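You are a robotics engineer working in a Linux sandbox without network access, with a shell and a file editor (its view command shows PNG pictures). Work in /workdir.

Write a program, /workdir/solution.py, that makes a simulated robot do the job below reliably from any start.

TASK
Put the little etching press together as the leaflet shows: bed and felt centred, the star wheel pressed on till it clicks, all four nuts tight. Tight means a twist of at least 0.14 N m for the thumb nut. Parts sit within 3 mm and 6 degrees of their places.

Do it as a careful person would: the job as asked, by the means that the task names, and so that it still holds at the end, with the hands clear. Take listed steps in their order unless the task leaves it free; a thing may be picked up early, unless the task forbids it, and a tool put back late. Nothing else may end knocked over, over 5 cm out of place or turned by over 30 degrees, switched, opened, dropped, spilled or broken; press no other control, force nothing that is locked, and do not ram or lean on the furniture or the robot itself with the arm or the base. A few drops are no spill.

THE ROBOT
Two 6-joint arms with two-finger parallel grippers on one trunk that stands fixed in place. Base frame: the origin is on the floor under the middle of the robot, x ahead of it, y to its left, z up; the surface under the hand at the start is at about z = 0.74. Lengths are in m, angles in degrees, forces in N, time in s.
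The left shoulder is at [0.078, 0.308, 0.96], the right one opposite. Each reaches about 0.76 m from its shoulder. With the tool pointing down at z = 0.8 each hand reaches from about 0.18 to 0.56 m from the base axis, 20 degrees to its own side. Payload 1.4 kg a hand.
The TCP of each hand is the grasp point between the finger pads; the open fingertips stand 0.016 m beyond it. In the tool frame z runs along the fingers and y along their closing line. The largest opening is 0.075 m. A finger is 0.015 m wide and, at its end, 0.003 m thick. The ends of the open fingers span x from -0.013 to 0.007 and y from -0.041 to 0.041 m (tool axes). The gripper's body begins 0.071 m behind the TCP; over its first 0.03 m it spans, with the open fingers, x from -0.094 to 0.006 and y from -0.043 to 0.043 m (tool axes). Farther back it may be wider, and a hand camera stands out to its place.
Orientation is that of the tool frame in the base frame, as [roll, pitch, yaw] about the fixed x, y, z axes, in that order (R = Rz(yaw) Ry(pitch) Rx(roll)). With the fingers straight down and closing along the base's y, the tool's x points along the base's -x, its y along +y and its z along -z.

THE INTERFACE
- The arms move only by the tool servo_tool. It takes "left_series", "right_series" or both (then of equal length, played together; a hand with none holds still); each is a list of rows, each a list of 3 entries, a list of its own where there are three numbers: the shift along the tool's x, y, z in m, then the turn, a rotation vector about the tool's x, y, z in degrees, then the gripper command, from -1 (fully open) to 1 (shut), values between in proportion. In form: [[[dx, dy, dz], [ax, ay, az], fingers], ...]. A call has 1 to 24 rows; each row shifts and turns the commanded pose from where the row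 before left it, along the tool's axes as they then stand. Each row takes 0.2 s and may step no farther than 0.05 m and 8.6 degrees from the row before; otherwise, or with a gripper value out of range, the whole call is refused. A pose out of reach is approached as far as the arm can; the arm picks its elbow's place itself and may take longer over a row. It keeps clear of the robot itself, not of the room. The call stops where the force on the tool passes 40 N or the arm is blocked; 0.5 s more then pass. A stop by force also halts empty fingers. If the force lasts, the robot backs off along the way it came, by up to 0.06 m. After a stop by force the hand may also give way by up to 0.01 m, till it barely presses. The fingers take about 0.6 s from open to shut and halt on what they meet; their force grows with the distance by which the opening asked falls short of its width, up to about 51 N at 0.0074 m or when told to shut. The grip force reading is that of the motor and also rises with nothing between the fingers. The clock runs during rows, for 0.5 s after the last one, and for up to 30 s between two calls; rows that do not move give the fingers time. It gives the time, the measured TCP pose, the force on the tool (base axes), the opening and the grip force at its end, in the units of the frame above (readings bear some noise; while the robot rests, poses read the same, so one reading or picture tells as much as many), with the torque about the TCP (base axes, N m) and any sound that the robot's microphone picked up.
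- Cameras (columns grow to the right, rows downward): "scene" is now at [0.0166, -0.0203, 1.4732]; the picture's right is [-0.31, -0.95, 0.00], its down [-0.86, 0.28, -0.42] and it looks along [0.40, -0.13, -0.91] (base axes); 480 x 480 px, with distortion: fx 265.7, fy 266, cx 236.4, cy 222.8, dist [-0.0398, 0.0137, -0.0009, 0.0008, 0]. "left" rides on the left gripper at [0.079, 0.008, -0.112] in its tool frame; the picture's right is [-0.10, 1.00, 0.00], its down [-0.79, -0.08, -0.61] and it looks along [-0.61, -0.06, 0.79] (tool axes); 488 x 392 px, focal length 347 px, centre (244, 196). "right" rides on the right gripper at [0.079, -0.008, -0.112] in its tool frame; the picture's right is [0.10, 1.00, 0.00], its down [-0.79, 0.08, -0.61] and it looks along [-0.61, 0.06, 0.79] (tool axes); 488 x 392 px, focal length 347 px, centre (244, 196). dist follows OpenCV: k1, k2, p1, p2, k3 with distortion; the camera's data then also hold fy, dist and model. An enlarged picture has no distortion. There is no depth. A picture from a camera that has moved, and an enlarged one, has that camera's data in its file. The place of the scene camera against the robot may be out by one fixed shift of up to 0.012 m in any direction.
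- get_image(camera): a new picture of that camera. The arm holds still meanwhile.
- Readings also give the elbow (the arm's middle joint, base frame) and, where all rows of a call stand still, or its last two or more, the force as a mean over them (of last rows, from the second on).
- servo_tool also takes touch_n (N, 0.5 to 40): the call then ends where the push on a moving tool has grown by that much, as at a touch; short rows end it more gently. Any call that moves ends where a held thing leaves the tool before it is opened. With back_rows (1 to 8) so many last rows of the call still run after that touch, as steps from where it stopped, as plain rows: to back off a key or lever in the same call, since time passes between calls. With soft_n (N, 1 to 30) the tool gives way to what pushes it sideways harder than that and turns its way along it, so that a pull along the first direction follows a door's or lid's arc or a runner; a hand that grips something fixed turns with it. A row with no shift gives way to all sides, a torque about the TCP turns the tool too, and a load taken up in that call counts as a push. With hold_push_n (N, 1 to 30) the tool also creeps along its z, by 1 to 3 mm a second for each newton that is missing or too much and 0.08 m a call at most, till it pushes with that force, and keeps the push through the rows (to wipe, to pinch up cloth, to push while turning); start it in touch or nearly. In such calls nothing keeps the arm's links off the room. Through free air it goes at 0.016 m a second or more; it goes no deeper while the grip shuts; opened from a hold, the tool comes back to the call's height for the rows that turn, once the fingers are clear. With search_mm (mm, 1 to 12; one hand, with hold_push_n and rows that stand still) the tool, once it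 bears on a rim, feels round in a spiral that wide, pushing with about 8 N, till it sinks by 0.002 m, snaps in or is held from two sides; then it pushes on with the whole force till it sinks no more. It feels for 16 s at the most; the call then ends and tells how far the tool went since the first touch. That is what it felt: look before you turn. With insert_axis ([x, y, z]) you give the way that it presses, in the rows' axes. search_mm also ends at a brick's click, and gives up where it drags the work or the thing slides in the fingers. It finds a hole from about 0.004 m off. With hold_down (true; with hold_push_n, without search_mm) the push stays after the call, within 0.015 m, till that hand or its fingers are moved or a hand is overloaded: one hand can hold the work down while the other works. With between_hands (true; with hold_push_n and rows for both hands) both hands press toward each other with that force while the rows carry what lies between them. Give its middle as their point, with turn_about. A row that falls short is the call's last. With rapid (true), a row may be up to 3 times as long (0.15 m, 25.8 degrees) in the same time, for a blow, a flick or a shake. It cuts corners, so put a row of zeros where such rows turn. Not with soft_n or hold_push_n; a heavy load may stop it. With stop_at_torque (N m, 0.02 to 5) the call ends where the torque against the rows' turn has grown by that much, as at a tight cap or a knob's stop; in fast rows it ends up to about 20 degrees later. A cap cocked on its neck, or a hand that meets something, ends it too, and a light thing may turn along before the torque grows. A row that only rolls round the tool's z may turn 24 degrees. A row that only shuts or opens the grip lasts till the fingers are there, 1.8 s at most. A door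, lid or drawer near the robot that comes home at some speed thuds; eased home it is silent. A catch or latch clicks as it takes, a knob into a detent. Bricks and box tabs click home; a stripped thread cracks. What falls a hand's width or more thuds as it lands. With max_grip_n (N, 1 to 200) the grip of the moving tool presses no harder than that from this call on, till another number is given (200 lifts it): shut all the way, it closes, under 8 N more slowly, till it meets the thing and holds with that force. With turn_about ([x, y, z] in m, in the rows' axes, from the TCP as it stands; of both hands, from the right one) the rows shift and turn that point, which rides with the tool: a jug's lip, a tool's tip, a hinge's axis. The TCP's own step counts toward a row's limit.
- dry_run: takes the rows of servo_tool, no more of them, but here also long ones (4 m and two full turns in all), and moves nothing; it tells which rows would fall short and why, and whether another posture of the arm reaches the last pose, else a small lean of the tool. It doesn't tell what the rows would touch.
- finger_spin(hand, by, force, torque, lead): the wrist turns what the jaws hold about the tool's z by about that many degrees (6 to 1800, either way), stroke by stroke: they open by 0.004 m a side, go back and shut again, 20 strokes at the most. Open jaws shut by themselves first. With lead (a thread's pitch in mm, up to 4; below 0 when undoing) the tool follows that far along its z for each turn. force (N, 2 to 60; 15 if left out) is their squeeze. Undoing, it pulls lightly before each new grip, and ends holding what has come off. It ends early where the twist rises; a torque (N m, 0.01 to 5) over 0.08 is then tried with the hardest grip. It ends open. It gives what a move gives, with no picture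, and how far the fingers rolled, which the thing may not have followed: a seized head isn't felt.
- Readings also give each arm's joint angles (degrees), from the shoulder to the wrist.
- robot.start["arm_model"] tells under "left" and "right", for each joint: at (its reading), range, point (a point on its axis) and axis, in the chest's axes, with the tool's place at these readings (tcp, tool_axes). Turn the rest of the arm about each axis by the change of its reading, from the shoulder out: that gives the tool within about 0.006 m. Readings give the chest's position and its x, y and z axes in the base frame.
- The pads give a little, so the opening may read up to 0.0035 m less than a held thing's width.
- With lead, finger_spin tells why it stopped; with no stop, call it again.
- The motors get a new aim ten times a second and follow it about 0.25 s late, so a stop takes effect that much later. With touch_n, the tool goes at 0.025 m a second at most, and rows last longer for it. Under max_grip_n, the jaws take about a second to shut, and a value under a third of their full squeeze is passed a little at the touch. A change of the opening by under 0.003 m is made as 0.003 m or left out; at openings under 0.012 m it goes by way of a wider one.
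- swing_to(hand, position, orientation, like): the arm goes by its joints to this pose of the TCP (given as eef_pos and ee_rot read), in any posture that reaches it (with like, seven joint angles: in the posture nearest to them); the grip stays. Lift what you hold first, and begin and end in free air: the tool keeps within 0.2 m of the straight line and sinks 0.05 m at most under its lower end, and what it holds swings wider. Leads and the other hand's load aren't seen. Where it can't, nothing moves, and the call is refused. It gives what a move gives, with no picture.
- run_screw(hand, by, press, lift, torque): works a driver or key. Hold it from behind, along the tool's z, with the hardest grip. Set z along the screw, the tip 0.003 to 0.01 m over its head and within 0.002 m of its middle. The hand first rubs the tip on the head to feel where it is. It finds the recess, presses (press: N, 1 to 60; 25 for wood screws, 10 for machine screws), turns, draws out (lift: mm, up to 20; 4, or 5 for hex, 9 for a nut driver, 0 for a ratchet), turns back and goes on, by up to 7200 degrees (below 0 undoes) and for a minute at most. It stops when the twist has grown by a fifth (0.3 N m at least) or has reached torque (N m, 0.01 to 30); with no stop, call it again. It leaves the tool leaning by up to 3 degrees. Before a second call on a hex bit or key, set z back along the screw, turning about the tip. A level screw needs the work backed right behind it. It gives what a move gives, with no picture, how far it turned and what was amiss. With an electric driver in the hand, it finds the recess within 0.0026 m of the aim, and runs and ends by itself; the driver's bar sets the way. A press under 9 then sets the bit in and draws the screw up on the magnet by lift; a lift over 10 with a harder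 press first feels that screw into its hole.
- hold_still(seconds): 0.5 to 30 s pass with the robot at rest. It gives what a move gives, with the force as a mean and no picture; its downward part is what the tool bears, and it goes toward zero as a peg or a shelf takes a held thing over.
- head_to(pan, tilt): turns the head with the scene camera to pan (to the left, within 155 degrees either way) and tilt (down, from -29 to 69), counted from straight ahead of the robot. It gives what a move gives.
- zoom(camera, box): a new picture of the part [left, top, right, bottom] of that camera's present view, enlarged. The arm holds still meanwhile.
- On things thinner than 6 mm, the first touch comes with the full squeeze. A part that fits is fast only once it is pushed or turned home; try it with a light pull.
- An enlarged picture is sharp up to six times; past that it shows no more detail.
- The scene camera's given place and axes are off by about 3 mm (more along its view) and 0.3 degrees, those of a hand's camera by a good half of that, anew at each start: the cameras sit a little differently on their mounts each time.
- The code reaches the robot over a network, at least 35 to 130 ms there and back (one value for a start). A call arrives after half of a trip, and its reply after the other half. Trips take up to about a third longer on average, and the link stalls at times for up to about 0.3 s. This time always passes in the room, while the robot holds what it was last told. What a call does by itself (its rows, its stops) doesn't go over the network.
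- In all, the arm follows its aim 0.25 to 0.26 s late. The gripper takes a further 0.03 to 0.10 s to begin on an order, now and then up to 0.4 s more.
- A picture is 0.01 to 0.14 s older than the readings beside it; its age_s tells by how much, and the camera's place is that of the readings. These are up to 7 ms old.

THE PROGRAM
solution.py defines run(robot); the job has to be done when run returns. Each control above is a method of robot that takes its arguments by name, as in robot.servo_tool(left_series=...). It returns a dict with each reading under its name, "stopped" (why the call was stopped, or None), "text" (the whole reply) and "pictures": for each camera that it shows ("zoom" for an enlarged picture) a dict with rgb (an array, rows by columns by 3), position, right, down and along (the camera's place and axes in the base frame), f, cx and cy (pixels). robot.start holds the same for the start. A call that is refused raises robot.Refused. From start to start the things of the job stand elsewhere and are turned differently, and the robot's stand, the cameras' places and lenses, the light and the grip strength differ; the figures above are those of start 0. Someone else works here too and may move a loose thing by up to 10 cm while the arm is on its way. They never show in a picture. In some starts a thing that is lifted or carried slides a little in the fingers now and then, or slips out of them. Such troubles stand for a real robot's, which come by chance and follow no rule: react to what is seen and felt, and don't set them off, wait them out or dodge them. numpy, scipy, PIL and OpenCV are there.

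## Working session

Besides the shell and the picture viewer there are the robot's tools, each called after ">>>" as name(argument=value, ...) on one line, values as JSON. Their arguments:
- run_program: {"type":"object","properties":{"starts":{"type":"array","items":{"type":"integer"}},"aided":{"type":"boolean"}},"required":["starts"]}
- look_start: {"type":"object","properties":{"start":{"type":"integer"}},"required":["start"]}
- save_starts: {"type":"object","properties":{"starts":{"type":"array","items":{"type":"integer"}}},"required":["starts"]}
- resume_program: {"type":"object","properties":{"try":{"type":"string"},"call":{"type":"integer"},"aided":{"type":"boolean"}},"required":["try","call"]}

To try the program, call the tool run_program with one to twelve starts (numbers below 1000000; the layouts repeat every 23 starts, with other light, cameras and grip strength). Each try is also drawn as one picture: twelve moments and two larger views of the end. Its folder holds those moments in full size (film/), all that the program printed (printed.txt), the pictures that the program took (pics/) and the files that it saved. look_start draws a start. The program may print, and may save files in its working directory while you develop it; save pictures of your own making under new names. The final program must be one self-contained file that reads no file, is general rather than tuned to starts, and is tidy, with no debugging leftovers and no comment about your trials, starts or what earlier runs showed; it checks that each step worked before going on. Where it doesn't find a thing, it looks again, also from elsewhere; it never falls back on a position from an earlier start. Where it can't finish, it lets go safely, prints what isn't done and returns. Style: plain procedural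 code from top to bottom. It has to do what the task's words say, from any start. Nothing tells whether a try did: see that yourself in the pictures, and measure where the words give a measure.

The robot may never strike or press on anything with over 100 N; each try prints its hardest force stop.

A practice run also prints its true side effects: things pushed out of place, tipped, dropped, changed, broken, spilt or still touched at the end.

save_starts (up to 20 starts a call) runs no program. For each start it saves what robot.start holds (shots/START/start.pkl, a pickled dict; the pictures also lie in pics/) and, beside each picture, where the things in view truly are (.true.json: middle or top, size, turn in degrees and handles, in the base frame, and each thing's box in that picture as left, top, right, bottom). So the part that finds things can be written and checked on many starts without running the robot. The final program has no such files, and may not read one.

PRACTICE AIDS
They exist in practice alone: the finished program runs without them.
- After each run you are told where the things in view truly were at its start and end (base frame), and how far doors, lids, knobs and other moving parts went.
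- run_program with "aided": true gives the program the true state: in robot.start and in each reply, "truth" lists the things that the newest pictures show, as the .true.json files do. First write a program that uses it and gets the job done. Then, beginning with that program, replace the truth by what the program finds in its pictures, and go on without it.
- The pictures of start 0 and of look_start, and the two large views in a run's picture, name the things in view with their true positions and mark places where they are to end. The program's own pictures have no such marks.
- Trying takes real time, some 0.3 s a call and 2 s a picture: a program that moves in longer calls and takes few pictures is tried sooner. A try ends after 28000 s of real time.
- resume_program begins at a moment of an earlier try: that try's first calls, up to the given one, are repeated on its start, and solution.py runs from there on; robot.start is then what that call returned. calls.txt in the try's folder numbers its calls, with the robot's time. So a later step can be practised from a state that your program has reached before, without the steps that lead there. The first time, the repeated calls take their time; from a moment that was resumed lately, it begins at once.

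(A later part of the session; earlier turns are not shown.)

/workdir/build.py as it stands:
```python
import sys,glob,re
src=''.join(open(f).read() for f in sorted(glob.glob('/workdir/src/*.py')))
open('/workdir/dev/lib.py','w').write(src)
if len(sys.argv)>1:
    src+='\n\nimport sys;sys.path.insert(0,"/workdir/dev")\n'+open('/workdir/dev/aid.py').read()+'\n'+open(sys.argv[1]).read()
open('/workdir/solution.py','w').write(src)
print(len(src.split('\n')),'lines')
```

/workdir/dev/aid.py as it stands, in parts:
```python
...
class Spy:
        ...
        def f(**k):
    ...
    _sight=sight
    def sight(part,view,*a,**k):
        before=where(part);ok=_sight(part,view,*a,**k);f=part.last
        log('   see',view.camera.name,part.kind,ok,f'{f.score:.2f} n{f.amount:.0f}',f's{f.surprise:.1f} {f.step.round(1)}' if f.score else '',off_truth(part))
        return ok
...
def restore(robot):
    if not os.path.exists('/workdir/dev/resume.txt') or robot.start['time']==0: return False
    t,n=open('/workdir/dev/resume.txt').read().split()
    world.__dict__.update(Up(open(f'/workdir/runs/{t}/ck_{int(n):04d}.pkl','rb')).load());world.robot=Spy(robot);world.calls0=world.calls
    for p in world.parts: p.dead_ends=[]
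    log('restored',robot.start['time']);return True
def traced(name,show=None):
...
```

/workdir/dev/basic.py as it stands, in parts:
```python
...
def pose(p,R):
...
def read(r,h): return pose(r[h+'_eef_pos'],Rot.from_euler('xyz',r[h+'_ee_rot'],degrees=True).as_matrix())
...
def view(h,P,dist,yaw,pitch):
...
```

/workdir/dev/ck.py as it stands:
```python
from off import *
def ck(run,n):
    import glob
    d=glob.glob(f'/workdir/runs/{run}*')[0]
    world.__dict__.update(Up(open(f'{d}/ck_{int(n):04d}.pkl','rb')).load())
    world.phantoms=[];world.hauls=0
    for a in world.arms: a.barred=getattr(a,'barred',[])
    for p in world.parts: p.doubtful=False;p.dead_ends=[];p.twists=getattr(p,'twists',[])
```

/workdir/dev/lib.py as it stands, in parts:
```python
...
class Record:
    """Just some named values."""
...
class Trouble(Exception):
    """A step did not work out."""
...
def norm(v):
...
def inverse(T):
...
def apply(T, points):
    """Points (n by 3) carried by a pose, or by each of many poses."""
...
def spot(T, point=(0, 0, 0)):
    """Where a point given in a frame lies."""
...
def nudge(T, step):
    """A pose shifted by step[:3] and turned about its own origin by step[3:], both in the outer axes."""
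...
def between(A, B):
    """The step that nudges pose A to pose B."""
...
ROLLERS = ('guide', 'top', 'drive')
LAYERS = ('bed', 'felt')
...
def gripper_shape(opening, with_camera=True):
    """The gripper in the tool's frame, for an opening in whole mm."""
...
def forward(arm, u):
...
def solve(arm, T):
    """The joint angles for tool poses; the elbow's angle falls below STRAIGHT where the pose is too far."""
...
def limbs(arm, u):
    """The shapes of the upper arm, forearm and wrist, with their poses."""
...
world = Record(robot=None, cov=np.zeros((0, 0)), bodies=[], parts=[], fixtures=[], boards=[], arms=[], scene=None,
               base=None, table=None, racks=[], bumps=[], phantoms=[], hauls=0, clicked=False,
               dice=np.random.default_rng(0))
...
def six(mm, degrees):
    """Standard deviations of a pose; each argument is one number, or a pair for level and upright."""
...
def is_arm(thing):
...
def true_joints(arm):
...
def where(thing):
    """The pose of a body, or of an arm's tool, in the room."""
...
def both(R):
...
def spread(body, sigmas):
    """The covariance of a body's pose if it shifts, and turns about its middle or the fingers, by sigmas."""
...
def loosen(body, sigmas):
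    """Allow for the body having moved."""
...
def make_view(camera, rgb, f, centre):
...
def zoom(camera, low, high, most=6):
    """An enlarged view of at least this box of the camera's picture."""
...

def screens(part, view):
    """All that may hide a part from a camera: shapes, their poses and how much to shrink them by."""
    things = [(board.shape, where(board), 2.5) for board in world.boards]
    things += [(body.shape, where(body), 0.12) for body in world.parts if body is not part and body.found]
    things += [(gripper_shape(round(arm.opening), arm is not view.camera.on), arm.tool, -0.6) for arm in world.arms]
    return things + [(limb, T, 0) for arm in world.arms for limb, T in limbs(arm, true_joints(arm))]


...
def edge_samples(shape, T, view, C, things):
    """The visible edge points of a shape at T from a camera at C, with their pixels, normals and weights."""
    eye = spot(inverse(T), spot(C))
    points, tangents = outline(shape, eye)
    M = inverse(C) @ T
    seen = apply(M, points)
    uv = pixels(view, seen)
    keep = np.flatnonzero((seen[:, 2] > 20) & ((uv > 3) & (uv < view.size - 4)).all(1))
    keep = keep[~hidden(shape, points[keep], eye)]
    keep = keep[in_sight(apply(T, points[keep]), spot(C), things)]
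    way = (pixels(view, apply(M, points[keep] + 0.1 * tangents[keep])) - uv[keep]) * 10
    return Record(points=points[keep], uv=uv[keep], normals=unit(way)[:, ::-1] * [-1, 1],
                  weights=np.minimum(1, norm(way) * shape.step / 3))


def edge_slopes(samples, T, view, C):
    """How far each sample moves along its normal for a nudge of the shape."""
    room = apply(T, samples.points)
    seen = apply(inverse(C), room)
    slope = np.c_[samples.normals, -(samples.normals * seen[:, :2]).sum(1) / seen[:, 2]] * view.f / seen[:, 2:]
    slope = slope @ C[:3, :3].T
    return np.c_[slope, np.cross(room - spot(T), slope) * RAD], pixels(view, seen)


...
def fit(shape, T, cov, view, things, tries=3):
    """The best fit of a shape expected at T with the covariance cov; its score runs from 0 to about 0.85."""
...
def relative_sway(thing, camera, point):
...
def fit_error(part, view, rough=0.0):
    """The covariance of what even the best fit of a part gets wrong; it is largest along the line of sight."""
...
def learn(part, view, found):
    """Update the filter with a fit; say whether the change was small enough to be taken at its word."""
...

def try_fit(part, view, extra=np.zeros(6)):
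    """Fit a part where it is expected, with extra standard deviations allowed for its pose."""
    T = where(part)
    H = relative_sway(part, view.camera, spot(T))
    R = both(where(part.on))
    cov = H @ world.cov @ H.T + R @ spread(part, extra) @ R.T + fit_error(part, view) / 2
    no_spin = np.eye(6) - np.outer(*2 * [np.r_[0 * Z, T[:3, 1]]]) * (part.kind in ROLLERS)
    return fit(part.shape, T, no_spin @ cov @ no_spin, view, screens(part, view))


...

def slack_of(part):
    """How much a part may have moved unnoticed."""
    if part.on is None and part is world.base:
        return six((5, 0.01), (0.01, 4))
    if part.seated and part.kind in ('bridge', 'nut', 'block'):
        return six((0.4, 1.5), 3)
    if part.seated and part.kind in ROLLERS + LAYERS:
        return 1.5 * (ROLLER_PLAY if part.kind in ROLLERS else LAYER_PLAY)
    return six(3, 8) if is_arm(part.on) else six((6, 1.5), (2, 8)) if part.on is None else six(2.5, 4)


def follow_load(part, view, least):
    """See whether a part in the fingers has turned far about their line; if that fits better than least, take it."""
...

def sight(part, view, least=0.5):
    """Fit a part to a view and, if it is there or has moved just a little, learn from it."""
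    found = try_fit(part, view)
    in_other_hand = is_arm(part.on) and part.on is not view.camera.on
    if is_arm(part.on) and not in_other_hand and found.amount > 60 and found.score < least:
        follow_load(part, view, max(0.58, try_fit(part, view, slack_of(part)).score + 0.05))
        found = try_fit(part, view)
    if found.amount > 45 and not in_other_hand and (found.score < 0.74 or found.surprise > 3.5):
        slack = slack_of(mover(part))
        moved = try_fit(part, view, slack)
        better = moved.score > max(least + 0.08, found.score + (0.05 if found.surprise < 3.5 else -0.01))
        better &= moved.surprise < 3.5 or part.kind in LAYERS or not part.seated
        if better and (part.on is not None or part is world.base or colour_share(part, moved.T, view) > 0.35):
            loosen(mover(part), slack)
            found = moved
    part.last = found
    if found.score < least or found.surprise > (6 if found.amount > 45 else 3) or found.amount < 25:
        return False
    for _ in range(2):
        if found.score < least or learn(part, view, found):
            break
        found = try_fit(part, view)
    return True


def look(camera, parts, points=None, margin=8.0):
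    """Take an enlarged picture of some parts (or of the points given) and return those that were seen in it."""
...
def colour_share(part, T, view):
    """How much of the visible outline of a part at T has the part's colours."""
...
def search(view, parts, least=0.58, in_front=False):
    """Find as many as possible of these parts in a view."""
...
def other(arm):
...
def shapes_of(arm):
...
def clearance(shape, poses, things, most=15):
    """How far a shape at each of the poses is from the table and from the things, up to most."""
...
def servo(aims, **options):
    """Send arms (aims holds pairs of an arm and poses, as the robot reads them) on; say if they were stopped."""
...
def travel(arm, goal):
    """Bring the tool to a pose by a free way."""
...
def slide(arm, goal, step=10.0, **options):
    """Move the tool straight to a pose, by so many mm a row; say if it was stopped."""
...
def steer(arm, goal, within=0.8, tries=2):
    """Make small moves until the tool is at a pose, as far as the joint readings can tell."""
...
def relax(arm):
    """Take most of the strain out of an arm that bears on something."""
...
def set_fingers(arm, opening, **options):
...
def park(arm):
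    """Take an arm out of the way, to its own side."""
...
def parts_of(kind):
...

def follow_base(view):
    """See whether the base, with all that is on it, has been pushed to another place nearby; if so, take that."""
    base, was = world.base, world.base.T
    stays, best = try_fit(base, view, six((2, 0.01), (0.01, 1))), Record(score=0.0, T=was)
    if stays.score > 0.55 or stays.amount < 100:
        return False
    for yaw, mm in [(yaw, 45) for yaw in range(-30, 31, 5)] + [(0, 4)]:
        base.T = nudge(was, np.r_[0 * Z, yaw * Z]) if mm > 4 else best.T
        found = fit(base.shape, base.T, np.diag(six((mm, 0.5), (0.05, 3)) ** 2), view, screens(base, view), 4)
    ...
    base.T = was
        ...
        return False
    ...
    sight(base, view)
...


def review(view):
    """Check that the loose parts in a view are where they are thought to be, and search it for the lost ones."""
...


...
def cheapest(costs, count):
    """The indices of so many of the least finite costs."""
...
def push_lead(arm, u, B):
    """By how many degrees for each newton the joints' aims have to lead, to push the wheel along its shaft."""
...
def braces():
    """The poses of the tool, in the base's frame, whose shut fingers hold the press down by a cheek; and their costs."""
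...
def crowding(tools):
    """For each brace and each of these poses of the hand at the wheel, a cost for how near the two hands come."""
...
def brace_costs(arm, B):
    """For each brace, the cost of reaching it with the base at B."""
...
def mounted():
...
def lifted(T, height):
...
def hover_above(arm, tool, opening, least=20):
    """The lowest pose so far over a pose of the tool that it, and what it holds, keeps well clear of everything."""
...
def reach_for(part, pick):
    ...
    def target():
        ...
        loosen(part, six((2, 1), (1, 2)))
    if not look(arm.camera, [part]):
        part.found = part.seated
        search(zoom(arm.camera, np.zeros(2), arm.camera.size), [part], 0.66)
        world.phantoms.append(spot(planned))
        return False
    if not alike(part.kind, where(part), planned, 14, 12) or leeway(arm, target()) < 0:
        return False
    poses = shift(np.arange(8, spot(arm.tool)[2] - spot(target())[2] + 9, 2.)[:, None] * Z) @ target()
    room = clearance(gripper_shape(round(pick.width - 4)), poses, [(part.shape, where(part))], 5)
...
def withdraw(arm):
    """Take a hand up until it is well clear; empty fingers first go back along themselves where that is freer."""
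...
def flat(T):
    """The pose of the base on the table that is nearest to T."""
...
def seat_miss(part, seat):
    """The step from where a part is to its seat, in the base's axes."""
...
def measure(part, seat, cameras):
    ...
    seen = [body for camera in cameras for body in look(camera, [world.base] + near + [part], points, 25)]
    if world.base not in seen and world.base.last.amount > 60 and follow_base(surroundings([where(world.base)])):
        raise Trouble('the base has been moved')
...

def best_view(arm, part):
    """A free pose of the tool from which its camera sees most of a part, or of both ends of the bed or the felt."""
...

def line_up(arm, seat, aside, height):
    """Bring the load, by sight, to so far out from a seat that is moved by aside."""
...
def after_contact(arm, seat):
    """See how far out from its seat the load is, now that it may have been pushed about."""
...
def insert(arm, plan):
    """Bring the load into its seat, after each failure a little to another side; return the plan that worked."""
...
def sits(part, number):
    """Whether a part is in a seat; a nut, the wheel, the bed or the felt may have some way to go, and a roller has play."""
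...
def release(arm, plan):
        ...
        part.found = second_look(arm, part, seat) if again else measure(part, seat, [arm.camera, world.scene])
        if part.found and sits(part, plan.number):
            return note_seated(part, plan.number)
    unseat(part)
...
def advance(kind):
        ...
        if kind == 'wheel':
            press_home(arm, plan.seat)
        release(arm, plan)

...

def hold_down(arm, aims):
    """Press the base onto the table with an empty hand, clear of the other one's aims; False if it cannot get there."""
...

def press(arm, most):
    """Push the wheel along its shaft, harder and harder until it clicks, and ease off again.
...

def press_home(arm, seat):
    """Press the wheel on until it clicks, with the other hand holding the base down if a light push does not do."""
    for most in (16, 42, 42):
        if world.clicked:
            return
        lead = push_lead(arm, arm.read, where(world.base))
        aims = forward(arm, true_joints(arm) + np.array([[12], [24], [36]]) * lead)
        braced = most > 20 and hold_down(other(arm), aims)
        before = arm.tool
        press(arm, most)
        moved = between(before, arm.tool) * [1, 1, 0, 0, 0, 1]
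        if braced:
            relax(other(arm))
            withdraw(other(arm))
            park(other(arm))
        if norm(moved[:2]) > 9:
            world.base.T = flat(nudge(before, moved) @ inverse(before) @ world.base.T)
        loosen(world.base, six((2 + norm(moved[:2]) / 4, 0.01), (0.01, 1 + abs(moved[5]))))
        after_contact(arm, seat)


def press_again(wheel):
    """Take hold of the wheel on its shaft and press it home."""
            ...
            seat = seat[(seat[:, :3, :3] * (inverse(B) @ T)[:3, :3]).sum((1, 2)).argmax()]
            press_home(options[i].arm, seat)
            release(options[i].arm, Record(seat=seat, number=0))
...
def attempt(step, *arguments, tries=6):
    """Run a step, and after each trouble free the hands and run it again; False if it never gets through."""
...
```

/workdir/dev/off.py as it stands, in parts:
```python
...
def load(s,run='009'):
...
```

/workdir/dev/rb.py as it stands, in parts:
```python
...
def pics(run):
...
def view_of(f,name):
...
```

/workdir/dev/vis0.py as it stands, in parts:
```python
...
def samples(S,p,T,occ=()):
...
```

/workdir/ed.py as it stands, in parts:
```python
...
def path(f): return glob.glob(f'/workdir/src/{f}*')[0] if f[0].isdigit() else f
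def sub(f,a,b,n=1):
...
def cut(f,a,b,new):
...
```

```bash
cd /workdir; cat ed.py; cat > /tmp/e1.py <<'E'
import sys; sys.path.insert(0,'/workdir')
from ed import *
sub('50','''def screens(part, view):
    """All that may hide a part from a camera: shapes, their poses and how much to shrink them by."""
    things = [(board.shape, where(board), 2.5) for board in world.boards]
    things += [(body.shape, where(body), 0.12) for body in world.parts if body is not part and body.found]
''','''def screens(part, view, without=()):
    """All that may hide a part from a camera: shapes, their poses and how much to shrink them by."""
    things = [(board.shape, where(board), 2.5) for board in world.boards]
    things += [(body.shape, where(body), 0.12) for body in world.parts if body not in (part, *without) and body.found]
''')
sub('50','''    """The visible edge points of a shape at T from a camera at C, with their pixels, normals and weights."""
''','''    """The visible edge points of a shape at T from a camera at C, with their pixels, normals and weights."""
    if isinstance(shape, list):
        return group_samples(shape, T, view, C, things)
''')
sub('50','''def edge_slopes(''','''def group_samples(group, T, view, C, things):
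    """The same for a group of shapes, each with its pose in the frame T."""
    members = [(shape, T @ M, 0.12) for shape, M in group]
    each = [edge_samples(shape, P, view, C, things + members[:i] + members[i + 1:]) for i, (shape, P, _) in enumerate(members)]
    return Record(points=np.concatenate([apply(M, samples.points) for samples, (_, M) in zip(each, group)]),
                  **{name: np.concatenate([getattr(samples, name) for samples in each]) for name in ('uv', 'normals', 'weights')})


def edge_slopes(''')
cut('50','def try_fit(','def slack_of(','''def doubt_about(part, view, extra):
    """The covariance of a part's pose as a camera sees it, with extra standard deviations allowed."""
    H, R = relative_sway(part, view.camera, spot(where(part))), both(where(part.on))
    return H @ world.cov @ H.T + R @ spread(part, extra) @ R.T + fit_error(part, view) / 2


def try_fit(part, view, extra=np.zeros(6)):
    """Fit a part where it is expected, with extra standard deviations allowed for its pose."""
    T = where(part)
    no_spin = np.eye(6) - np.outer(*2 * [np.r_[0 * Z, T[:3, 1]]]) * (part.kind in ROLLERS)
    return fit(part.shape, T, no_spin @ doubt_about(part, view, extra) @ no_spin, view, screens(part, view))


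def fits_better(moved, stays, least):
    """Whether the fit that lets a thing move is to be preferred to the one that keeps it in place."""
    return moved.score > max(least, stays.score + (0.05 if stays.surprise < 3.5 else -0.01))


def follow_base(view, reach=5, yaws=(0,)):
    """See whether the base, with all that is on it, has been pushed by about reach or turned by a yaw; if so, take that."""
    base, slack = world.base, six((reach, 0.01), (0.01, 4))
    group = [(part.shape, inverse(base.T) @ where(part)) for part in [base] + mounted()]
    things, starts = screens(base, view, mounted()), nudge(base.T, np.outer(yaws, np.r_[0 * Z, Z]))
    stays = fit(group, base.T, doubt_about(base, view, np.zeros(6)), view, things)
    if stays.amount < 150 or stays.score > 0.72 and stays.surprise < 3.5:
        return False
    fits = [fit(group, T, doubt_about(base, view, slack), view, things) for T in starts]
    best = np.argmax([found.score * (found.amount > 0.7 * stays.amount) for found in fits])
    if fits[best].amount < 150 or not fits_better(fits[best], stays, 0.58):
        return False
    base.T = starts[best]
    loosen(base, slack)
    learn(base, view, fits[best])
    return True


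''')
sub('50','''    if part.on is None and part is world.base:
        return''','''    if part is world.base or part.seated and part.kind == 'cheek':
        return''')
cut('50','def sight(','    part.last = found','''def sight(part, view, least=0.5):
    """Fit a part to a view and, if it is there or has moved just a little, learn from it."""
    found = try_fit(part, view)
    in_other_hand = is_arm(part.on) and part.on is not view.camera.on
    if is_arm(part.on) and not in_other_hand and found.amount > 60 and found.score < least:
        follow_load(part, view, max(0.58, try_fit(part, view, slack_of(part)).score + 0.05))
        found = try_fit(part, view)
    if found.amount > 45 and not in_other_hand and (found.score < 0.74 or found.surprise > 3.5):
        moved = try_fit(part, view, slack_of(part))
        better = fits_better(moved, found, least + 0.08) and (moved.surprise < 3.5 or part.kind in LAYERS or not part.seated)
        if better and world.base.on is None and (part is world.base or part.seated and part.kind == 'cheek'):
            found = try_fit(part, view) if follow_base(view) else found
        elif better and (part.on is not None or colour_share(part, moved.T, view) > 0.35):
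            loosen(part, slack_of(part))
            found = moved
''')
cut('65','def follow_base(','def review(','''def seek_base(view):
    """See whether the press has been pushed to another place nearby; if so, take that."""
    found = follow_base(view) or follow_base(view, 40, range(-30, 31, 6))
    if found:
        follow_base(view)
    return found


''')
sub('65','''        follow_base(view)
    for part in world.parts[bool''','''        seek_base(view)
    for part in world.parts[bool''')
sub('85','follow_base(surroundings','seek_base(surroundings')
E
python3 /tmp/e1.py; grep -n "follow_base\|mover" src/* dev/aid.py dev/x_go.py; cat dev/x_go.py | head -70
```

```text
import glob
def path(f): return glob.glob(f'/workdir/src/{f}*')[0] if f[0].isdigit() else f
def sub(f,a,b,n=1):
    f=path(f);s=open(f).read();assert s.count(a)>=1,(f,a);open(f,'w').write(s.replace(a,b) if n==0 else s.replace(a,b,n))
def cut(f,a,b,new):
    f=path(f);s=open(f).read();i=s.index(a);j=s.index(b,i) if b else len(s);open(f,'w').write(s[:i]+new+s[j:])
src/50_vision.py:223:def follow_base(view, reach=5, yaws=(0,)):
src/50_vision.py:272:            found = try_fit(part, view) if follow_base(view) else found
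src/65_survey.py:113:    found = follow_base(view) or follow_base(view, 40, range(-30, 31, 6))
src/65_survey.py:115:        follow_base(view)
dev/aid.py:93:    traced('release',lambda r,a,p:f'{p.number} '+str([(q.kind,seat_miss(q,SEATS[q.kind][q.number]).round(1)) for q in mounted() if q is world.latest]));traced('follow_base',lambda r,v:f'{r} {P6(world.base.T)}')
import traceback,resource
_adv=advance
def advance(kind):
    if os.path.exists('/workdir/dev/until.txt') and kind in open('/workdir/dev/until.txt').read().split():
        log('UNTIL');sys.stdout.flush();raise SystemExit
    _adv(kind);save(kind)
_screw=screw
def screw(n,d):
    log('screw',n,d);_screw(n,d);save('screw')
_fh=free_hands
def free_hands():
    save('trouble?');_fh()
_T=Trouble.__init__
def _init(s,*a):
    _T(s,*a)
    if 'look from' not in a[0]: log('TROUBLE',*a,[f.name for f in traceback.extract_stack()[-5:-1]])
Trouble.__init__=_init
_attempt=attempt
def attempt(step,*a,**k):
    def f(*a):
        try: step(*a)
        except Trouble: raise
        except Exception: log('EXCEPTION');traceback.print_exc(limit=-4,file=sys.stdout);raise
    return _attempt(f,*a,**k)
_gr=get_ready
def get_ready():
    if getattr(world,'calls0',0): return
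    _gr();log(world.red,[spot(b.T) for b in world.boards],[p.kind for p in missing()]);save()
_wake,_lp,_pb=wake,list_parts,place_base
def wake(robot):
    if not restore(robot): _wake(Spy(robot));_lp()
def list_parts(): pass
def place_base():
    if not mounted(): _pb()
_run=run
def run(robot):
    _run(robot);save('end')
    log('END',[(q.kind,seat_miss(q,SEATS[q.kind][q.number]).round(1)[:3].tolist()) for q in mounted()])
    log(f'cpu {time.process_time():.0f} rss {resource.getrusage(0).ru_maxrss/1e3:.0f}')
```

```bash
cd /workdir; python3 - <<'E'
from ed import *
sub('50',"(6 if found.amount > 45 else 3)","(6 if found.amount > 45 and found.score > 0.6 else 3)")
sub('dev/aid.py',"traced('follow_base',lambda r,v:","traced('follow_base',lambda r,v,*a:")
E
python3 build.py dev/x_go.py; cat > dev/tfb.py <<'E'
from rb import *
import lib,time
def raw(f,name):
    p=json.load(open(f));p['rgb']=cv2.imread(f[:-4]+'png')[...,::-1].copy()
    camera=world.scene if name=='scene' else [a for a in world.arms if a.name==name][0].camera
    return make_view(camera,p['rgb'],p['f'],(p['cx'],p['cy']))
rng=np.random.default_rng(1)
for run in sys.argv[1:]:
    d,fs,cam=pics(run)
    cks=sorted(int(f[-8:-4]) for f in glob.glob(d+'/ck_*.pkl'))
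    cks=[n for n in cks if n in fs and n-1 in fs and n in cam and n-1 in cam and cam[n][0]=='scene' and cam[n-1][0]!='scene' and 'base' in cam[n]]
    for n in cks[::2]:
        s=f'{run[4:]} {n:4d}'
        for k in (n-1,n):
            ck(run,n);B=world.base.T.copy();v=raw(fs[k],cam[k][0]);t=time.process_time()
            group=[(part.shape,inverse(B)@where(part)) for part in [world.base]+mounted()]
            st=fit(group,B,doubt_about(world.base,v,np.zeros(6)),v,screens(world.base,v,mounted()));t=time.process_time()-t
            r=follow_base(v);s+=f' | {cam[k][0][0]} {len(group):2d} {st.score:.2f}/{st.amount:4.0f} s{st.surprise:.1f} {t:.1f}s {r:d}'
            for mm,dg in ((2,1),(6,3),(12,6)):
                ck(run,n);v=raw(fs[k],cam[k][0]);a=rng.uniform(0,6.3)
                world.base.T=nudge(B,np.r_[mm*np.cos(a),mm*np.sin(a),0,0,0,dg*rng.choice([-1,1])])
                r=follow_base(v);e=between(world.base.T,B);s+=f' {r:d}:{norm(e[:2]):4.1f}/{abs(e[5]):.1f}'
        print(s,flush=True)
E
cd dev; (python3 tfb.py 044_start29 044_start38 > /tmp/o1.txt 2>&1 &  python3 tfb.py 044_start28 042_start60 > /tmp/o2.txt 2>&1; wait); cat /tmp/o1.txt /tmp/o2.txt
```

```text
3567 lines
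start29  157 | l  2 0.77/ 286 s1.3 0.0s 0 1: 0.1/0.1 1: 0.8/0.1 1: 3.3/0.3 | s  2 0.72/1397 s0.7 0.2s 0 1: 0.2/0.0 1: 0.1/0.0 1: 0.2/0.0
start29  221 | l  4 0.74/ 572 s3.3 0.1s 0 1: 0.4/0.0 0: 6.0/3.0 0:12.0/6.0 | s  4 0.76/  79 s0.6 0.1s 0 0: 2.0/1.0 0: 6.0/3.0 0:12.0/6.0
start29  294 | r  6 0.50/ 935 s5.0 0.1s 0 0: 2.0/1.0 0: 6.0/3.0 0:12.0/6.0 | s  6 0.66/1475 s5.1 0.3s 1 1: 0.8/0.6 1: 0.8/0.6 1: 0.8/0.6
start29  482 | r  8 0.69/1146 s4.0 0.3s 1 1: 1.6/0.9 1: 2.3/1.0 0:12.0/6.0 | s  8 0.63/1827 s7.8 0.4s 0 1: 2.7/1.0 0: 6.0/3.0 1: 2.7/1.0
start29  580 | r 10 0.66/ 816 s9.3 0.1s 1 1: 1.1/0.7 1: 2.2/0.6 0:12.0/6.0 | s 10 0.64/1501 s3.9 0.5s 1 1: 0.7/0.1 1: 0.7/0.1 1: 0.8/0.1
start29  741 | r 13 0.61/ 999 s8.2 0.1s 1 1: 2.0/0.2 1: 0.8/0.0 0:12.0/6.0 | s 13 0.67/1928 s5.3 0.4s 1 1: 1.0/0.5 1: 1.0/0.5 1: 1.1/0.5
start29  828 | r 15 0.67/ 540 s3.1 0.1s 0 1: 0.8/0.1 1: 0.7/0.1 1: 1.5/0.3 | s 15 0.70/1633 s5.2 0.4s 1 1: 0.8/0.5 1: 0.9/0.5 1: 1.0/0.5
start38  143 | l  2 0.80/ 303 s0.9 0.0s 0 1: 0.2/0.1 1: 0.3/0.2 1: 2.5/0.3 | s  2 0.72/1332 s0.8 0.1s 0 1: 0.3/0.0 1: 0.1/0.0 1: 0.5/0.0
start38  336 | l  4 0.71/ 582 s6.2 0.2s 1 1: 4.2/0.3 1: 4.7/0.3 0:12.0/6.0 | s  4 0.62/ 381 s0.9 0.2s 0 1: 0.1/0.0 1: 0.2/0.1 1: 0.2/0.0
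start38  410 | r  6 0.71/ 632 s4.9 0.1s 1 1: 0.4/0.7 0: 6.0/3.0 1: 2.0/0.8 | s  6 0.68/1981 s4.6 0.3s 1 1: 0.7/0.4 1: 0.6/0.4 1: 0.6/0.4
start28  138 | l  2 0.78/1004 s0.7 0.2s 0 1: 0.0/0.0 1: 0.5/0.0 0:12.0/6.0 | s  2 0.76/ 860 s1.2 0.2s 0 1: 0.2/0.1 1: 0.3/0.1 1: 0.3/0.1
start28  249 | l  4 0.71/ 835 s3.9 0.1s 1 1: 1.5/0.1 1: 1.0/0.7 1: 2.9/0.2 | s  4 0.76/1365 s0.9 0.2s 0 1: 0.1/0.0 1: 0.2/0.0 1: 0.3/0.0
start28  357 | l  6 0.74/1371 s1.5 0.2s 0 1: 0.1/0.1 1: 0.4/0.0 0:12.0/6.0 | s  6 0.74/1000 s1.4 0.3s 0 1: 0.1/0.1 1: 0.1/0.1 1: 0.1/0.1
start28  451 | r  8 0.59/ 721 s2.2 0.1s 0 1: 0.7/0.0 1: 0.4/0.1 1: 3.3/0.3 | s  8 0.73/1710 s3.0 0.4s 0 1: 0.5/0.1 1: 0.5/0.1 1: 0.5/0.1
start28  543 | r 10 0.74/ 816 s1.5 0.1s 0 1: 0.3/0.0 1: 0.8/0.0 1: 2.5/0.2 | s 10 0.72/1653 s3.5 0.4s 0 1: 0.4/0.0 1: 0.5/0.0 1: 0.5/0.0
start28  717 | l 12 0.66/1145 s4.4 0.2s 1 1: 0.5/0.5 1: 0.7/0.6 1: 2.0/0.7 | s 12 0.76/ 595 s1.9 0.3s 0 1: 0.3/0.3 1: 0.3/0.3 1: 0.3/0.3
start28  780 | l 14 0.70/2017 s4.3 0.5s 1 1: 0.6/0.2 1: 1.2/0.2 0:12.0/6.0 | s 14 0.76/  79 s2.8 0.4s 0 0: 2.0/1.0 0: 6.0/3.0 0:12.0/6.0
start28  849 | l 16 0.65/ 871 s4.9 0.1s 1 1: 2.0/0.0 1: 1.8/0.0 1: 1.6/0.1 | s 16 0.74/1746 s3.3 0.4s 0 1: 1.7/0.2 1: 1.6/0.2 1: 1.8/0.2
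start28  948 | r 18 0.69/ 886 s3.2 0.1s 0 1: 0.5/0.1 1: 0.2/0.1 1: 2.9/0.1 | s 18 0.74/2167 s1.0 0.5s 0 1: 0.2/0.1 1: 0.2/0.1 1: 0.3/0.1
start60  234 | l  2 0.76/ 666 s1.2 0.1s 0 1: 0.2/0.0 1: 0.9/0.0 0:12.0/6.0 | s  2 0.76/1356 s0.8 0.1s 0 1: 0.2/0.0 1: 0.2/0.0 0:12.0/6.0
start60  301 | l  4 0.68/ 613 s5.8 0.1s 1 1: 1.0/0.5 1: 3.2/0.5 1: 3.8/0.3 | s  4 0.76/1403 s1.7 0.2s 0 1: 0.3/0.2 1: 0.3/0.2 1: 0.2/0.2
start60  377 | r  6 0.69/1388 s3.4 0.1s 0 1: 0.3/0.5 1: 0.6/0.5 1: 2.9/0.3 | s  6 0.73/ 830 s3.7 0.2s 1 1: 0.7/0.4 1: 0.6/0.4 1: 0.8/0.4
start60  582 | l  8 0.79/1206 s2.8 0.3s 0 1: 0.4/0.0 1: 0.4/0.1 0:12.0/6.0 | s  8 0.73/ 416 s3.1 0.3s 0 1: 0.4/0.1 1: 0.4/0.2 1: 0.3/0.2
start60  668 | r 10 0.67/ 861 s2.8 0.2s 0 1: 0.4/0.2 1: 0.8/0.2 0:12.0/6.0 | s 10 0.71/1508 s1.1 0.4s 0 1: 0.4/0.1 1: 0.5/0.0 1: 0.5/0.0
start60  768 | l 13 0.73/1301 s3.5 0.2s 0 1: 0.7/0.1 0: 6.0/3.0 1: 2.3/0.3 | s 13 0.74/1083 s1.9 0.3s 0 1: 0.7/0.2 1: 0.6/0.2 1: 0.6/0.2
start60  872 | r 16 0.65/ 478 s4.3 0.1s 1 1: 0.5/0.4 1: 1.4/0.4 1: 3.1/0.6 | s 16 0.69/1322 s0.8 0.4s 0 1: 0.1/0.1 1: 0.1/0.0 1: 0.1/0.0
start60  978 | l 18 0.67/ 548 s4.6 0.1s 1 1: 1.2/0.2 1: 2.0/0.2 1: 2.5/0.4 | s 18 0.71/1804 s1.1 0.6s 0 1: 0.3/0.1 1: 0.2/0.0 0:12.0/6.0
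```

```bash
cd /workdir/dev; cat > trp.py <<'E'
from rb import *
import lib
def raw(f,name):
    p=json.load(open(f));p['rgb']=cv2.imread(f[:-4]+'png')[...,::-1].copy()
    return make_view(world.scene,p['rgb'],p['f'],(p['cx'],p['cy']))
run,c,last=sys.argv[1],int(sys.argv[2]),int(sys.argv[3])
d,fs,cam=pics(run);ck(run,c);B=world.base.T.copy()
_f=lib.follow_base
def f(*a):
    r=_f(*a);print('   follow',r);return r
lib.follow_base=f
for n in range(c+1,last+1):
    if n in cam and 'base' in cam[n] and n in fs:
        v=raw(fs[n],'scene') if cam[n][0]=='scene' else view_of(fs[n],cam[n][0])
        near=[p for p in mounted() if p.kind in ('cheek','drive','bridge')]
        s=' '.join(f'{p.kind[:2]}{sight(p,v):d}/{p.last.score:.2f}/{p.last.amount:.0f}' for p in [world.base]+near)
        print(n,cam[n][0][0],between(B,world.base.T).round(1)[[0,1,2,5]],s)
E
python3 trp.py 044_start29 867 963; python3 trp.py 044_start38 410 477 | tail -14
```

```text
882 l [-0.  0.  0. -0.] ba1/0.67/29 ch1/0.73/87 ch0/0.00/0 br1/0.83/259 br0/0.00/0 dr0/0.00/0
   follow True
884 l [-1.3 -3.4  0.  -0. ] ba1/0.52/29 ch1/0.74/81 ch0/0.00/0 br1/0.84/237 br0/0.00/0 dr0/0.00/0
   follow True
   follow True
885 s [0.5 0.7 0.  0.1] ba0/0.70/13 ch1/0.61/138 ch1/0.71/95 br1/0.61/83 br1/0.84/140 dr0/0.00/0
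   follow True
887 l [-2.3 -2.1  0.   0.2] ba0/0.53/22 ch1/0.81/70 ch0/0.00/0 br1/0.84/191 br0/0.00/0 dr0/0.00/0
   follow True
888 s [ 0.3  0.4  0.  -0. ] ba0/0.70/42 ch1/0.78/69 ch1/0.73/91 br1/0.75/65 br1/0.83/130 dr0/0.00/0
892 l [0.4 0.4 0.  0. ] ba0/0.74/22 ch1/0.80/48 ch0/0.00/0 br1/0.84/194 br0/0.00/0 dr0/0.00/0
   follow True
893 s [ 0.5  0.6 -0.   0.2] ba1/0.72/80 ch1/0.63/113 ch1/0.75/64 br1/0.77/83 br1/0.84/90 dr0/0.00/0
899 l [ 0.3  0.5 -0.   0.2] ba0/0.69/22 ch1/0.80/70 ch0/0.00/0 br1/0.84/177 br0/0.00/0 dr0/0.00/0
   follow True
900 s [ 0.5  0.7 -0.   0.2] ba1/0.73/50 ch1/0.63/127 ch1/0.74/70 br1/0.85/84 br1/0.83/114 dr0/0.00/0
906 l [ 0.5  0.7 -0.   0.2] ba1/0.68/32 ch1/0.75/47 ch0/0.00/0 br1/0.85/219 br0/0.00/0 dr0/0.00/0
909 r [ 0.4  0.7 -0.   0.2] ba0/0.00/0 ch0/0.00/0 ch0/0.00/0 br1/0.82/120 br0/0.00/0 dr0/0.00/0
913 l [ 0.4  0.7 -0.   0.2] ba1/0.64/25 ch1/0.81/46 ch0/0.00/0 br1/0.81/224 br0/0.00/0 dr0/0.00/0
914 s [ 0.4  0.7 -0.   0.2] ba1/0.68/82 ch1/0.79/98 ch1/0.78/38 br1/0.86/91 br1/0.78/71 dr0/0.00/0
920 l [ 0.4  0.6 -0.   0.2] ba0/0.63/22 ch1/0.82/43 ch0/0.00/0 br1/0.85/173 br0/0.00/0 dr0/0.00/0
921 s [ 0.4  0.5 -0.   0.2] ba1/0.72/133 ch1/0.80/90 ch1/0.79/40 br1/0.85/78 br1/0.78/82 dr0/0.00/0
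929 l [ 0.4  0.5 -0.   0.2] ba0/0.71/22 ch1/0.81/42 ch0/0.00/0 br1/0.85/166 br0/0.00/0 dr0/0.00/0
930 s [ 0.4  0.5 -0.   0.2] ba1/0.72/143 ch1/0.78/86 ch1/0.78/48 br1/0.85/78 br1/0.79/84 dr0/0.00/0
936 l [ 0.4  0.5 -0.   0.2] ba0/0.38/31 ch0/0.25/81 ch0/0.00/0 br0/0.29/222 br0/0.00/0 dr0/0.00/0
938 l [ 0.4  0.5 -0.   0.2] ba1/0.58/25 ch1/0.78/66 ch0/0.00/0 br1/0.84/208 br0/0.00/0 dr0/0.00/0
   follow False
939 s [ 0.4  0.5 -0.   0.2] ba1/0.72/159 ch1/0.71/87 ch1/0.80/66 br1/0.85/77 br1/0.79/92 dr0/0.00/0
941 l [ 0.4  0.4 -0.   0.2] ba0/0.51/22 ch0/0.46/47 ch0/0.00/0 br1/0.85/177 br0/0.00/0 dr0/0.00/0
942 s [ 0.4  0.4 -0.   0.2] ba1/0.69/146 ch1/0.81/92 ch1/0.78/47 br1/0.85/76 br1/0.78/85 dr0/0.00/0
947 l [ 0.4  0.4 -0.   0.2] ba0/0.67/22 ch1/0.79/63 ch0/0.00/0 br1/0.85/192 br0/0.00/0 dr0/0.00/0
948 s [ 0.5  0.4 -0.   0.2] ba1/0.70/152 ch1/0.77/74 ch1/0.74/79 br1/0.83/56 br1/0.81/102 dr0/0.00/0
956 l [ 0.4  0.5 -0.   0.2] ba0/0.59/28 ch1/0.67/49 ch0/0.00/0 br0/0.66/254 br0/0.00/0 dr0/0.00/0
   follow False
957 s [ 0.5  0.5 -0.   0.2] ba1/0.65/154 ch1/0.79/110 ch1/0.79/100 br1/0.76/165 br1/0.81/189 dr0/0.00/0
963 l [ 0.4  0.5 -0.   0.2] ba0/0.43/19 ch1/0.74/51 ch0/0.00/0 br1/0.79/211 br0/0.00/0 dr0/0.00/0
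444 r [-0.7  0.4  0.  -0.4] ba1/0.62/556 ch0/0.49/318 ch0/0.14/14 dr0/0.27/98
445 s [-0.7  0.3  0.  -0.4] ba1/0.67/670 ch1/0.78/366 ch1/0.84/156 dr1/0.66/104
   follow True
449 l [-0.9  1.1 -0.  -0.2] ba1/0.69/462 ch0/0.80/212 ch1/0.81/200 dr1/0.73/299
   follow False
467 r [-0.9  1.1 -0.  -0.2] ba0/0.47/560 ch0/0.43/352 ch0/0.26/19 dr0/0.26/93
   follow True
468 s [-0.2 -0.7 -0.  -0.2] ba1/0.69/598 ch1/0.79/339 ch1/0.84/169 dr1/0.78/50
   follow True
   follow False
473 r [-1.1  1.5  0.  -0.2] ba1/0.67/622 ch1/0.65/365 ch1/0.59/58 dr0/0.39/103
   follow False
474 s [-0.5  0.1  0.1 -0.3] ba1/0.70/669 ch1/0.76/371 ch1/0.84/162 dr1/0.61/75
477 r [-0.5  0.3  0.1 -0.3] ba0/0.59/439 ch1/0.67/445 ch1/0.84/102 dr0/0.39/112
```

```bash
cd /workdir; grep -h -B1 "hold_down" runs/0[34]*/printed.txt | grep -E "hold_down|TEXT|STOP" | cut -c1-110 | cut -d' ' -f3- | sed -E 's/F \[.*//' | sort | uniq -c; cat > /tmp/e2.py <<'E'
import sys; sys.path.insert(0,'/workdir')
from ed import *
cut('87','def hold_down(','def press(','''def next_brace(arm, aims):
    """The best pose, in the base's frame, to hold the press down in, clear of the other hand's aims; or None.

    Each one that is used makes those like it dearer, for a brace is only asked for again if the last one did not do.
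    """
    B, second = where(world.base), shapes_of(other(arm)) + [(gripper_shape(22), T) for T in aims]
    costs = brace_costs(arm, B) + crowding(inverse(B) @ other(arm).tool[None])[:, 0] / 2
    for used in world.braces:
        costs += 25 * np.exp(-(norm(between(used, braces().tools) * [1, 1, 1, 1.5, 1.5, 1]) / 70) ** 2)
    some = cheapest(costs, 120)
    tools = B @ braces().tools[some]
    shapes = [(gripper_shape(0), tools)] + limbs(arm, solve(arm, tools))[1:]
    room = np.min([clearance(shape, poses, second, 40) for shape, poses in shapes], axis=0)
    for i in cheapest(np.where(room > 8, costs[some] + (40 - room) / 3, np.inf), 1):
        world.braces.append(braces().tools[some[i]])
        return world.braces[-1]


def hold_down(arm, brace):
    """Press the base onto the table with the shut fingers of an empty hand."""
    set_fingers(arm, 0, max_grip_n=15)
    travel(arm, lifted(where(world.base) @ brace, 40))
    look(arm.camera, [world.base] + parts_of('cheek'))
    for height in (25, 7):
        steer(arm, lifted(where(world.base) @ brace, height), 1.5)
    if norm(spot(arm.tool) - spot(lifted(where(world.base) @ brace, 7))) > 5:
        raise Trouble(f'the {arm.name} hand does not get onto the press')
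    slide(arm, lifted(arm.tool, -10), 3, touch_n=8)
    if servo([(arm, [arm.aim] * 8)], hold_push_n=25, hold_down=True):
        raise Trouble(f'the {arm.name} hand cannot hold the press down')


def stand_back(arm):
    """Take a hand off the press and out of the way."""
    relax(arm)
    withdraw(arm)
    park(arm)


''')
cut('87','def press_home(','def press_again(','''def press_home(arm, seat):
    """Press the wheel on until it clicks, with the other hand holding the base down if a light push does not do."""
    helper = other(arm)
    for most in [16] + [42] * 6:
        if world.clicked:
            return
        lead = push_lead(arm, arm.read, where(world.base))
        aims = forward(arm, true_joints(arm) + np.array([[12], [24], [36]]) * lead)
        brace = next_brace(helper, aims) if most > 20 else None
        before = arm.tool
        if brace is None or attempt(hold_down, helper, brace, tries=1):
            press(arm, most)
        moved = between(before, arm.tool) * [1, 1, 0, 0, 0, 1]
        if brace is not None:
            attempt(stand_back, helper, tries=1)
        if norm(moved[:2]) > 9:
            world.base.T = flat(nudge(before, moved) @ inverse(before) @ world.base.T)
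        loosen(world.base, six((2 + norm(moved[:2]) / 4, 0.01), (0.01, 1 + abs(moved[5]))))
        after_contact(arm, seat)


''')
sub('40',"racks=[], bumps=[], phantoms=[],","racks=[], bumps=[], phantoms=[], braces=[],")
sub('85',"            press_home(arm, plan.seat)\n        release","            attempt(press_home, arm, plan.seat, tries=1)\n        release")
sub('87',"            press_home(options[i].arm, seat)","            attempt(press_home, options[i].arm, seat, tries=1)")
sub('85','''        if part.found and sits(part, plan.number):
            return''','''        if part.kind == 'wheel' and world.clicked:
            part.T, part.found = nudge(part.T, seat_miss(part, seat)), True
        if part.found and sits(part, plan.number):
            return''')
# second look before a part is given up
sub('75','''    if not look(arm.camera, [part]):
        part.found = part.seated
        search(zoom(arm.camera, np.zeros(2), arm.camera.size), [part], 0.66)
        world.phantoms.append(spot(planned))
        return False
''','''    if not look(arm.camera, [part]):
        if not (go_to_see(arm, part) and look(arm.camera, [part])):
            part.found = part.seated
            search(zoom(arm.camera, np.zeros(2), arm.camera.size), [part], 0.66)
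            world.phantoms.append(spot(planned))
            return False
        travel(arm, hover_above(arm, target(), opening))
''')
s=open(path('85')).read();i=s.index('def best_view(');j=s.index('def line_up(')
print(s[i:j][-700:])
E
python3 /tmp/e2.py; grep -n "best_view\|second_look" src/*; cat src/88*
```

```text
      1   TEXT servo_tool left hand out of reach, approached as far as the arm can: row 1 (row 1: the arm w
      1   TEXT servo_tool left hand out of reach, approached as far as the arm can: row 2 (row 2: the arm w
      2   TEXT servo_tool stops so far: 1, the hardest at 40 N
      3 hold_down False 
     36 hold_down True 
era.T
        uv = pixels(arm.camera, apply(inverse(C), points))
        seen = in_sight(points, spot(C), things + [(gripper_shape(round(arm.opening), False), tool, 0)])
        seen &= ((uv > 8) & (uv < arm.camera.size - 8)).all(1)
        views.append((seen.mean() - norm(spot(tool) - points.mean(0)) / 2000, tool))
    return max(views, key=lambda view: view[0])[1] if views else None


def second_look(arm, part, seat):
    """Have an empty hand look at a part and its seat from the side; say whether the part was seen."""
    tool = best_view(arm, part)
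    if tool is None:
        return False
    travel(arm, tool)
    seen = measure(part, seat, [arm.camera])
    park(arm)
    return seen



src/85_seat.py:53:def best_view(arm, part):
src/85_seat.py:71:def second_look(arm, part, seat):
src/85_seat.py:73:    tool = best_view(arm, part)
src/85_seat.py:186:            seen |= second_look(other(arm), part, plan.seat)
src/85_seat.py:240:        part.found = second_look(arm, part, seat) if again else measure(part, seat, [arm.camera, world.scene])
src/87_fasten.py:160:        if not second_look(arm, nut, seat):
src/88_centre.py:26:    any(second_look(arm, bed, SEATS['bed'][0]) for arm in world.arms[::1 if spot(where(bed))[1] > 0 else -1])


# ---------------------------------------------------------------- the bed and the felt in the middle

# How far short of an end a finger is set down before it pushes.
SPARE = 5.0


def layers():
    return [part for kind in LAYERS for part in parts_of(kind) if part.seated]


def off_centre():
    """How far the bed and the felt are from the middle of the press, in the base's axes."""
    return np.array([spot(inverse(where(world.base)) @ where(part)) * [1, 1, 0] for part in layers()])


def watch_bed():
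    """Look where the bed, which rolls at a touch, and the felt on it are now."""
    bed, felt = layers()
    loosen(bed, 1.3 * LAYER_PLAY)
    loosen(felt, 0.3 * LAYER_PLAY)
    for arm in world.arms:
        park(arm)
    measure(bed, SEATS['bed'][0], [world.scene])
    any(second_look(arm, bed, SEATS['bed'][0]) for arm in world.arms[::1 if spot(where(bed))[1] > 0 else -1])
    log('centre', off_centre().round(1).tolist())


def best_push(part, move, raised_by):
    """The arm, and its tool's pose in the frame of the bed or the felt, with the back of a finger at the end to push."""
    half, best = part.shape.high, Record(cost=np.inf)
    aside, inward, roll = np.array(list(itertools.product(range(-50, 51, 10), range(-20, 26, 5), SIGNS))).T
    depth = dict(bed=6.0, felt=2.6)[part.kind] - raised_by
    tips = np.c_[half[0] + depth * np.tan((14 + inward).clip(0) * RAD), 0 * aside, half[2] - depth + 6 * np.abs(np.sin(aside * RAD))]
    turned = turn(Z, 180 * (move > 0)) @ shift(tips) @ turn(Y, -inward) @ turn(X, aside) @ pointing(90 * roll)
    for arm, opening in itertools.product(world.arms, (24, 46)):
        tools = turned @ shift(-np.c_[1 + 0 * roll, roll * (opening / 2 + 3), 16 + 0 * roll])
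        costs = reach_cost(arm, where(part) @ tools, [25 * Z]) + (inward / dict(bed=15, felt=7)[part.kind]) ** 2
        costs[(inward < 0) & (part.kind == 'felt')] = np.inf
        some = cheapest(costs, 60)
        things = obstacles(arm, layers())
        costs = costs[some] + room_cost(where(part) @ tools[some], np.full(len(some), opening + 2 * abs(move)), things, [20 * Z], 2)
        for i in cheapest(costs, 1):
            best = min(best, Record(cost=costs[i], arm=arm, tool=tools[some[i]], opening=opening), key=lambda push: push.cost)
    if best.cost == np.inf:
        raise Trouble(f'no way to push the {part.kind}')
    return best


def push_end(part, move, raised_by=0.0):
    """Move the bed or the felt along the press by so many mm: set a finger beside its end, and open the fingers."""
    push, way = best_push(part, move, raised_by), np.sign(move) * X
    arm, narrow, moving = push.arm, push.opening - 2 * SPARE, layers()[:1 + LAYERS.index(part.kind)]

    def look_at_end(share):
        for layer in moving:
            loosen(layer, share * LAYER_PLAY)
        ends = [apply(where(layer), layer.shape.corners[layer.shape.corners @ way < 0]) for layer in layers()]
        look(arm.camera, [world.base] + moving, np.concatenate(ends), 20)

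    use(arm)
    set_fingers(arm, narrow, max_grip_n=15)
    travel(arm, hover_above(arm, where(part) @ push.tool, push.opening))
    look_at_end(0.1)
    if not come_down(arm, lifted(where(part) @ push.tool, 22)):
        raise Trouble(f'the fingers do not get to the end of the {part.kind}')
    run_up = plan_run_up(arm, where(part) @ push.tool, Z)
    arrive(arm, lifted(where(part) @ push.tool, 10), run_up)
    look_at_end(0.3)
    goal = spot(part.T) @ way + abs(move)
    arrive(arm, lifted(where(part) @ push.tool, 5), run_up)
    for count in range(3):
        left = goal - spot(part.T) @ way
        log('push', part.kind, f'left {left:.1f} open {arm.opening:.1f}', between(arm.tool, where(part) @ push.tool).round(1), arm.force)
        if count and not 0.8 < left < abs(move) + 1:
            break
        arrive(arm, where(part) @ push.tool, run_up)
        stay(arm)
        reach = between(arm.tool, where(part) @ push.tool)[:3] @ where(part)[:3, :3] @ way + left + 0.6 * count - 0.4
        log('push reach', round(reach, 1), between(arm.tool, where(part) @ push.tool).round(1))
        for opening in (push.opening + 2 * reach - 3.5, push.opening + 2 * reach, narrow):
            set_fingers(arm, opening)
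        part.T = shift(left * way) @ part.T
        look_at_end(0.5)
    withdraw(arm)


def centre_felt():
    """While the felt still lies free, push it to the middle of the bed."""
    felt = layers()[1]
    for raised_by in (0, -0.8, 0.8):
        watch_bed()
        if abs(spot(felt.T)[0]) < 1.2:
            return
        push_end(felt, -spot(felt.T)[0].clip(-8, 8), raised_by)


def centre_bed(within):
    """Unless the bed and the felt are so near to the middle of the press, push the bed until they are."""
    moves = np.arange(-10, 10.1, 0.1)
    for _ in range(3):
        watch_bed()
        worst = norm(off_centre() + moves[:, None, None] * X).max(1)
        if norm(off_centre()).max() < max(within, worst.min() + 0.5):
            return
        push_end(layers()[0], moves[worst.argmin()])
```

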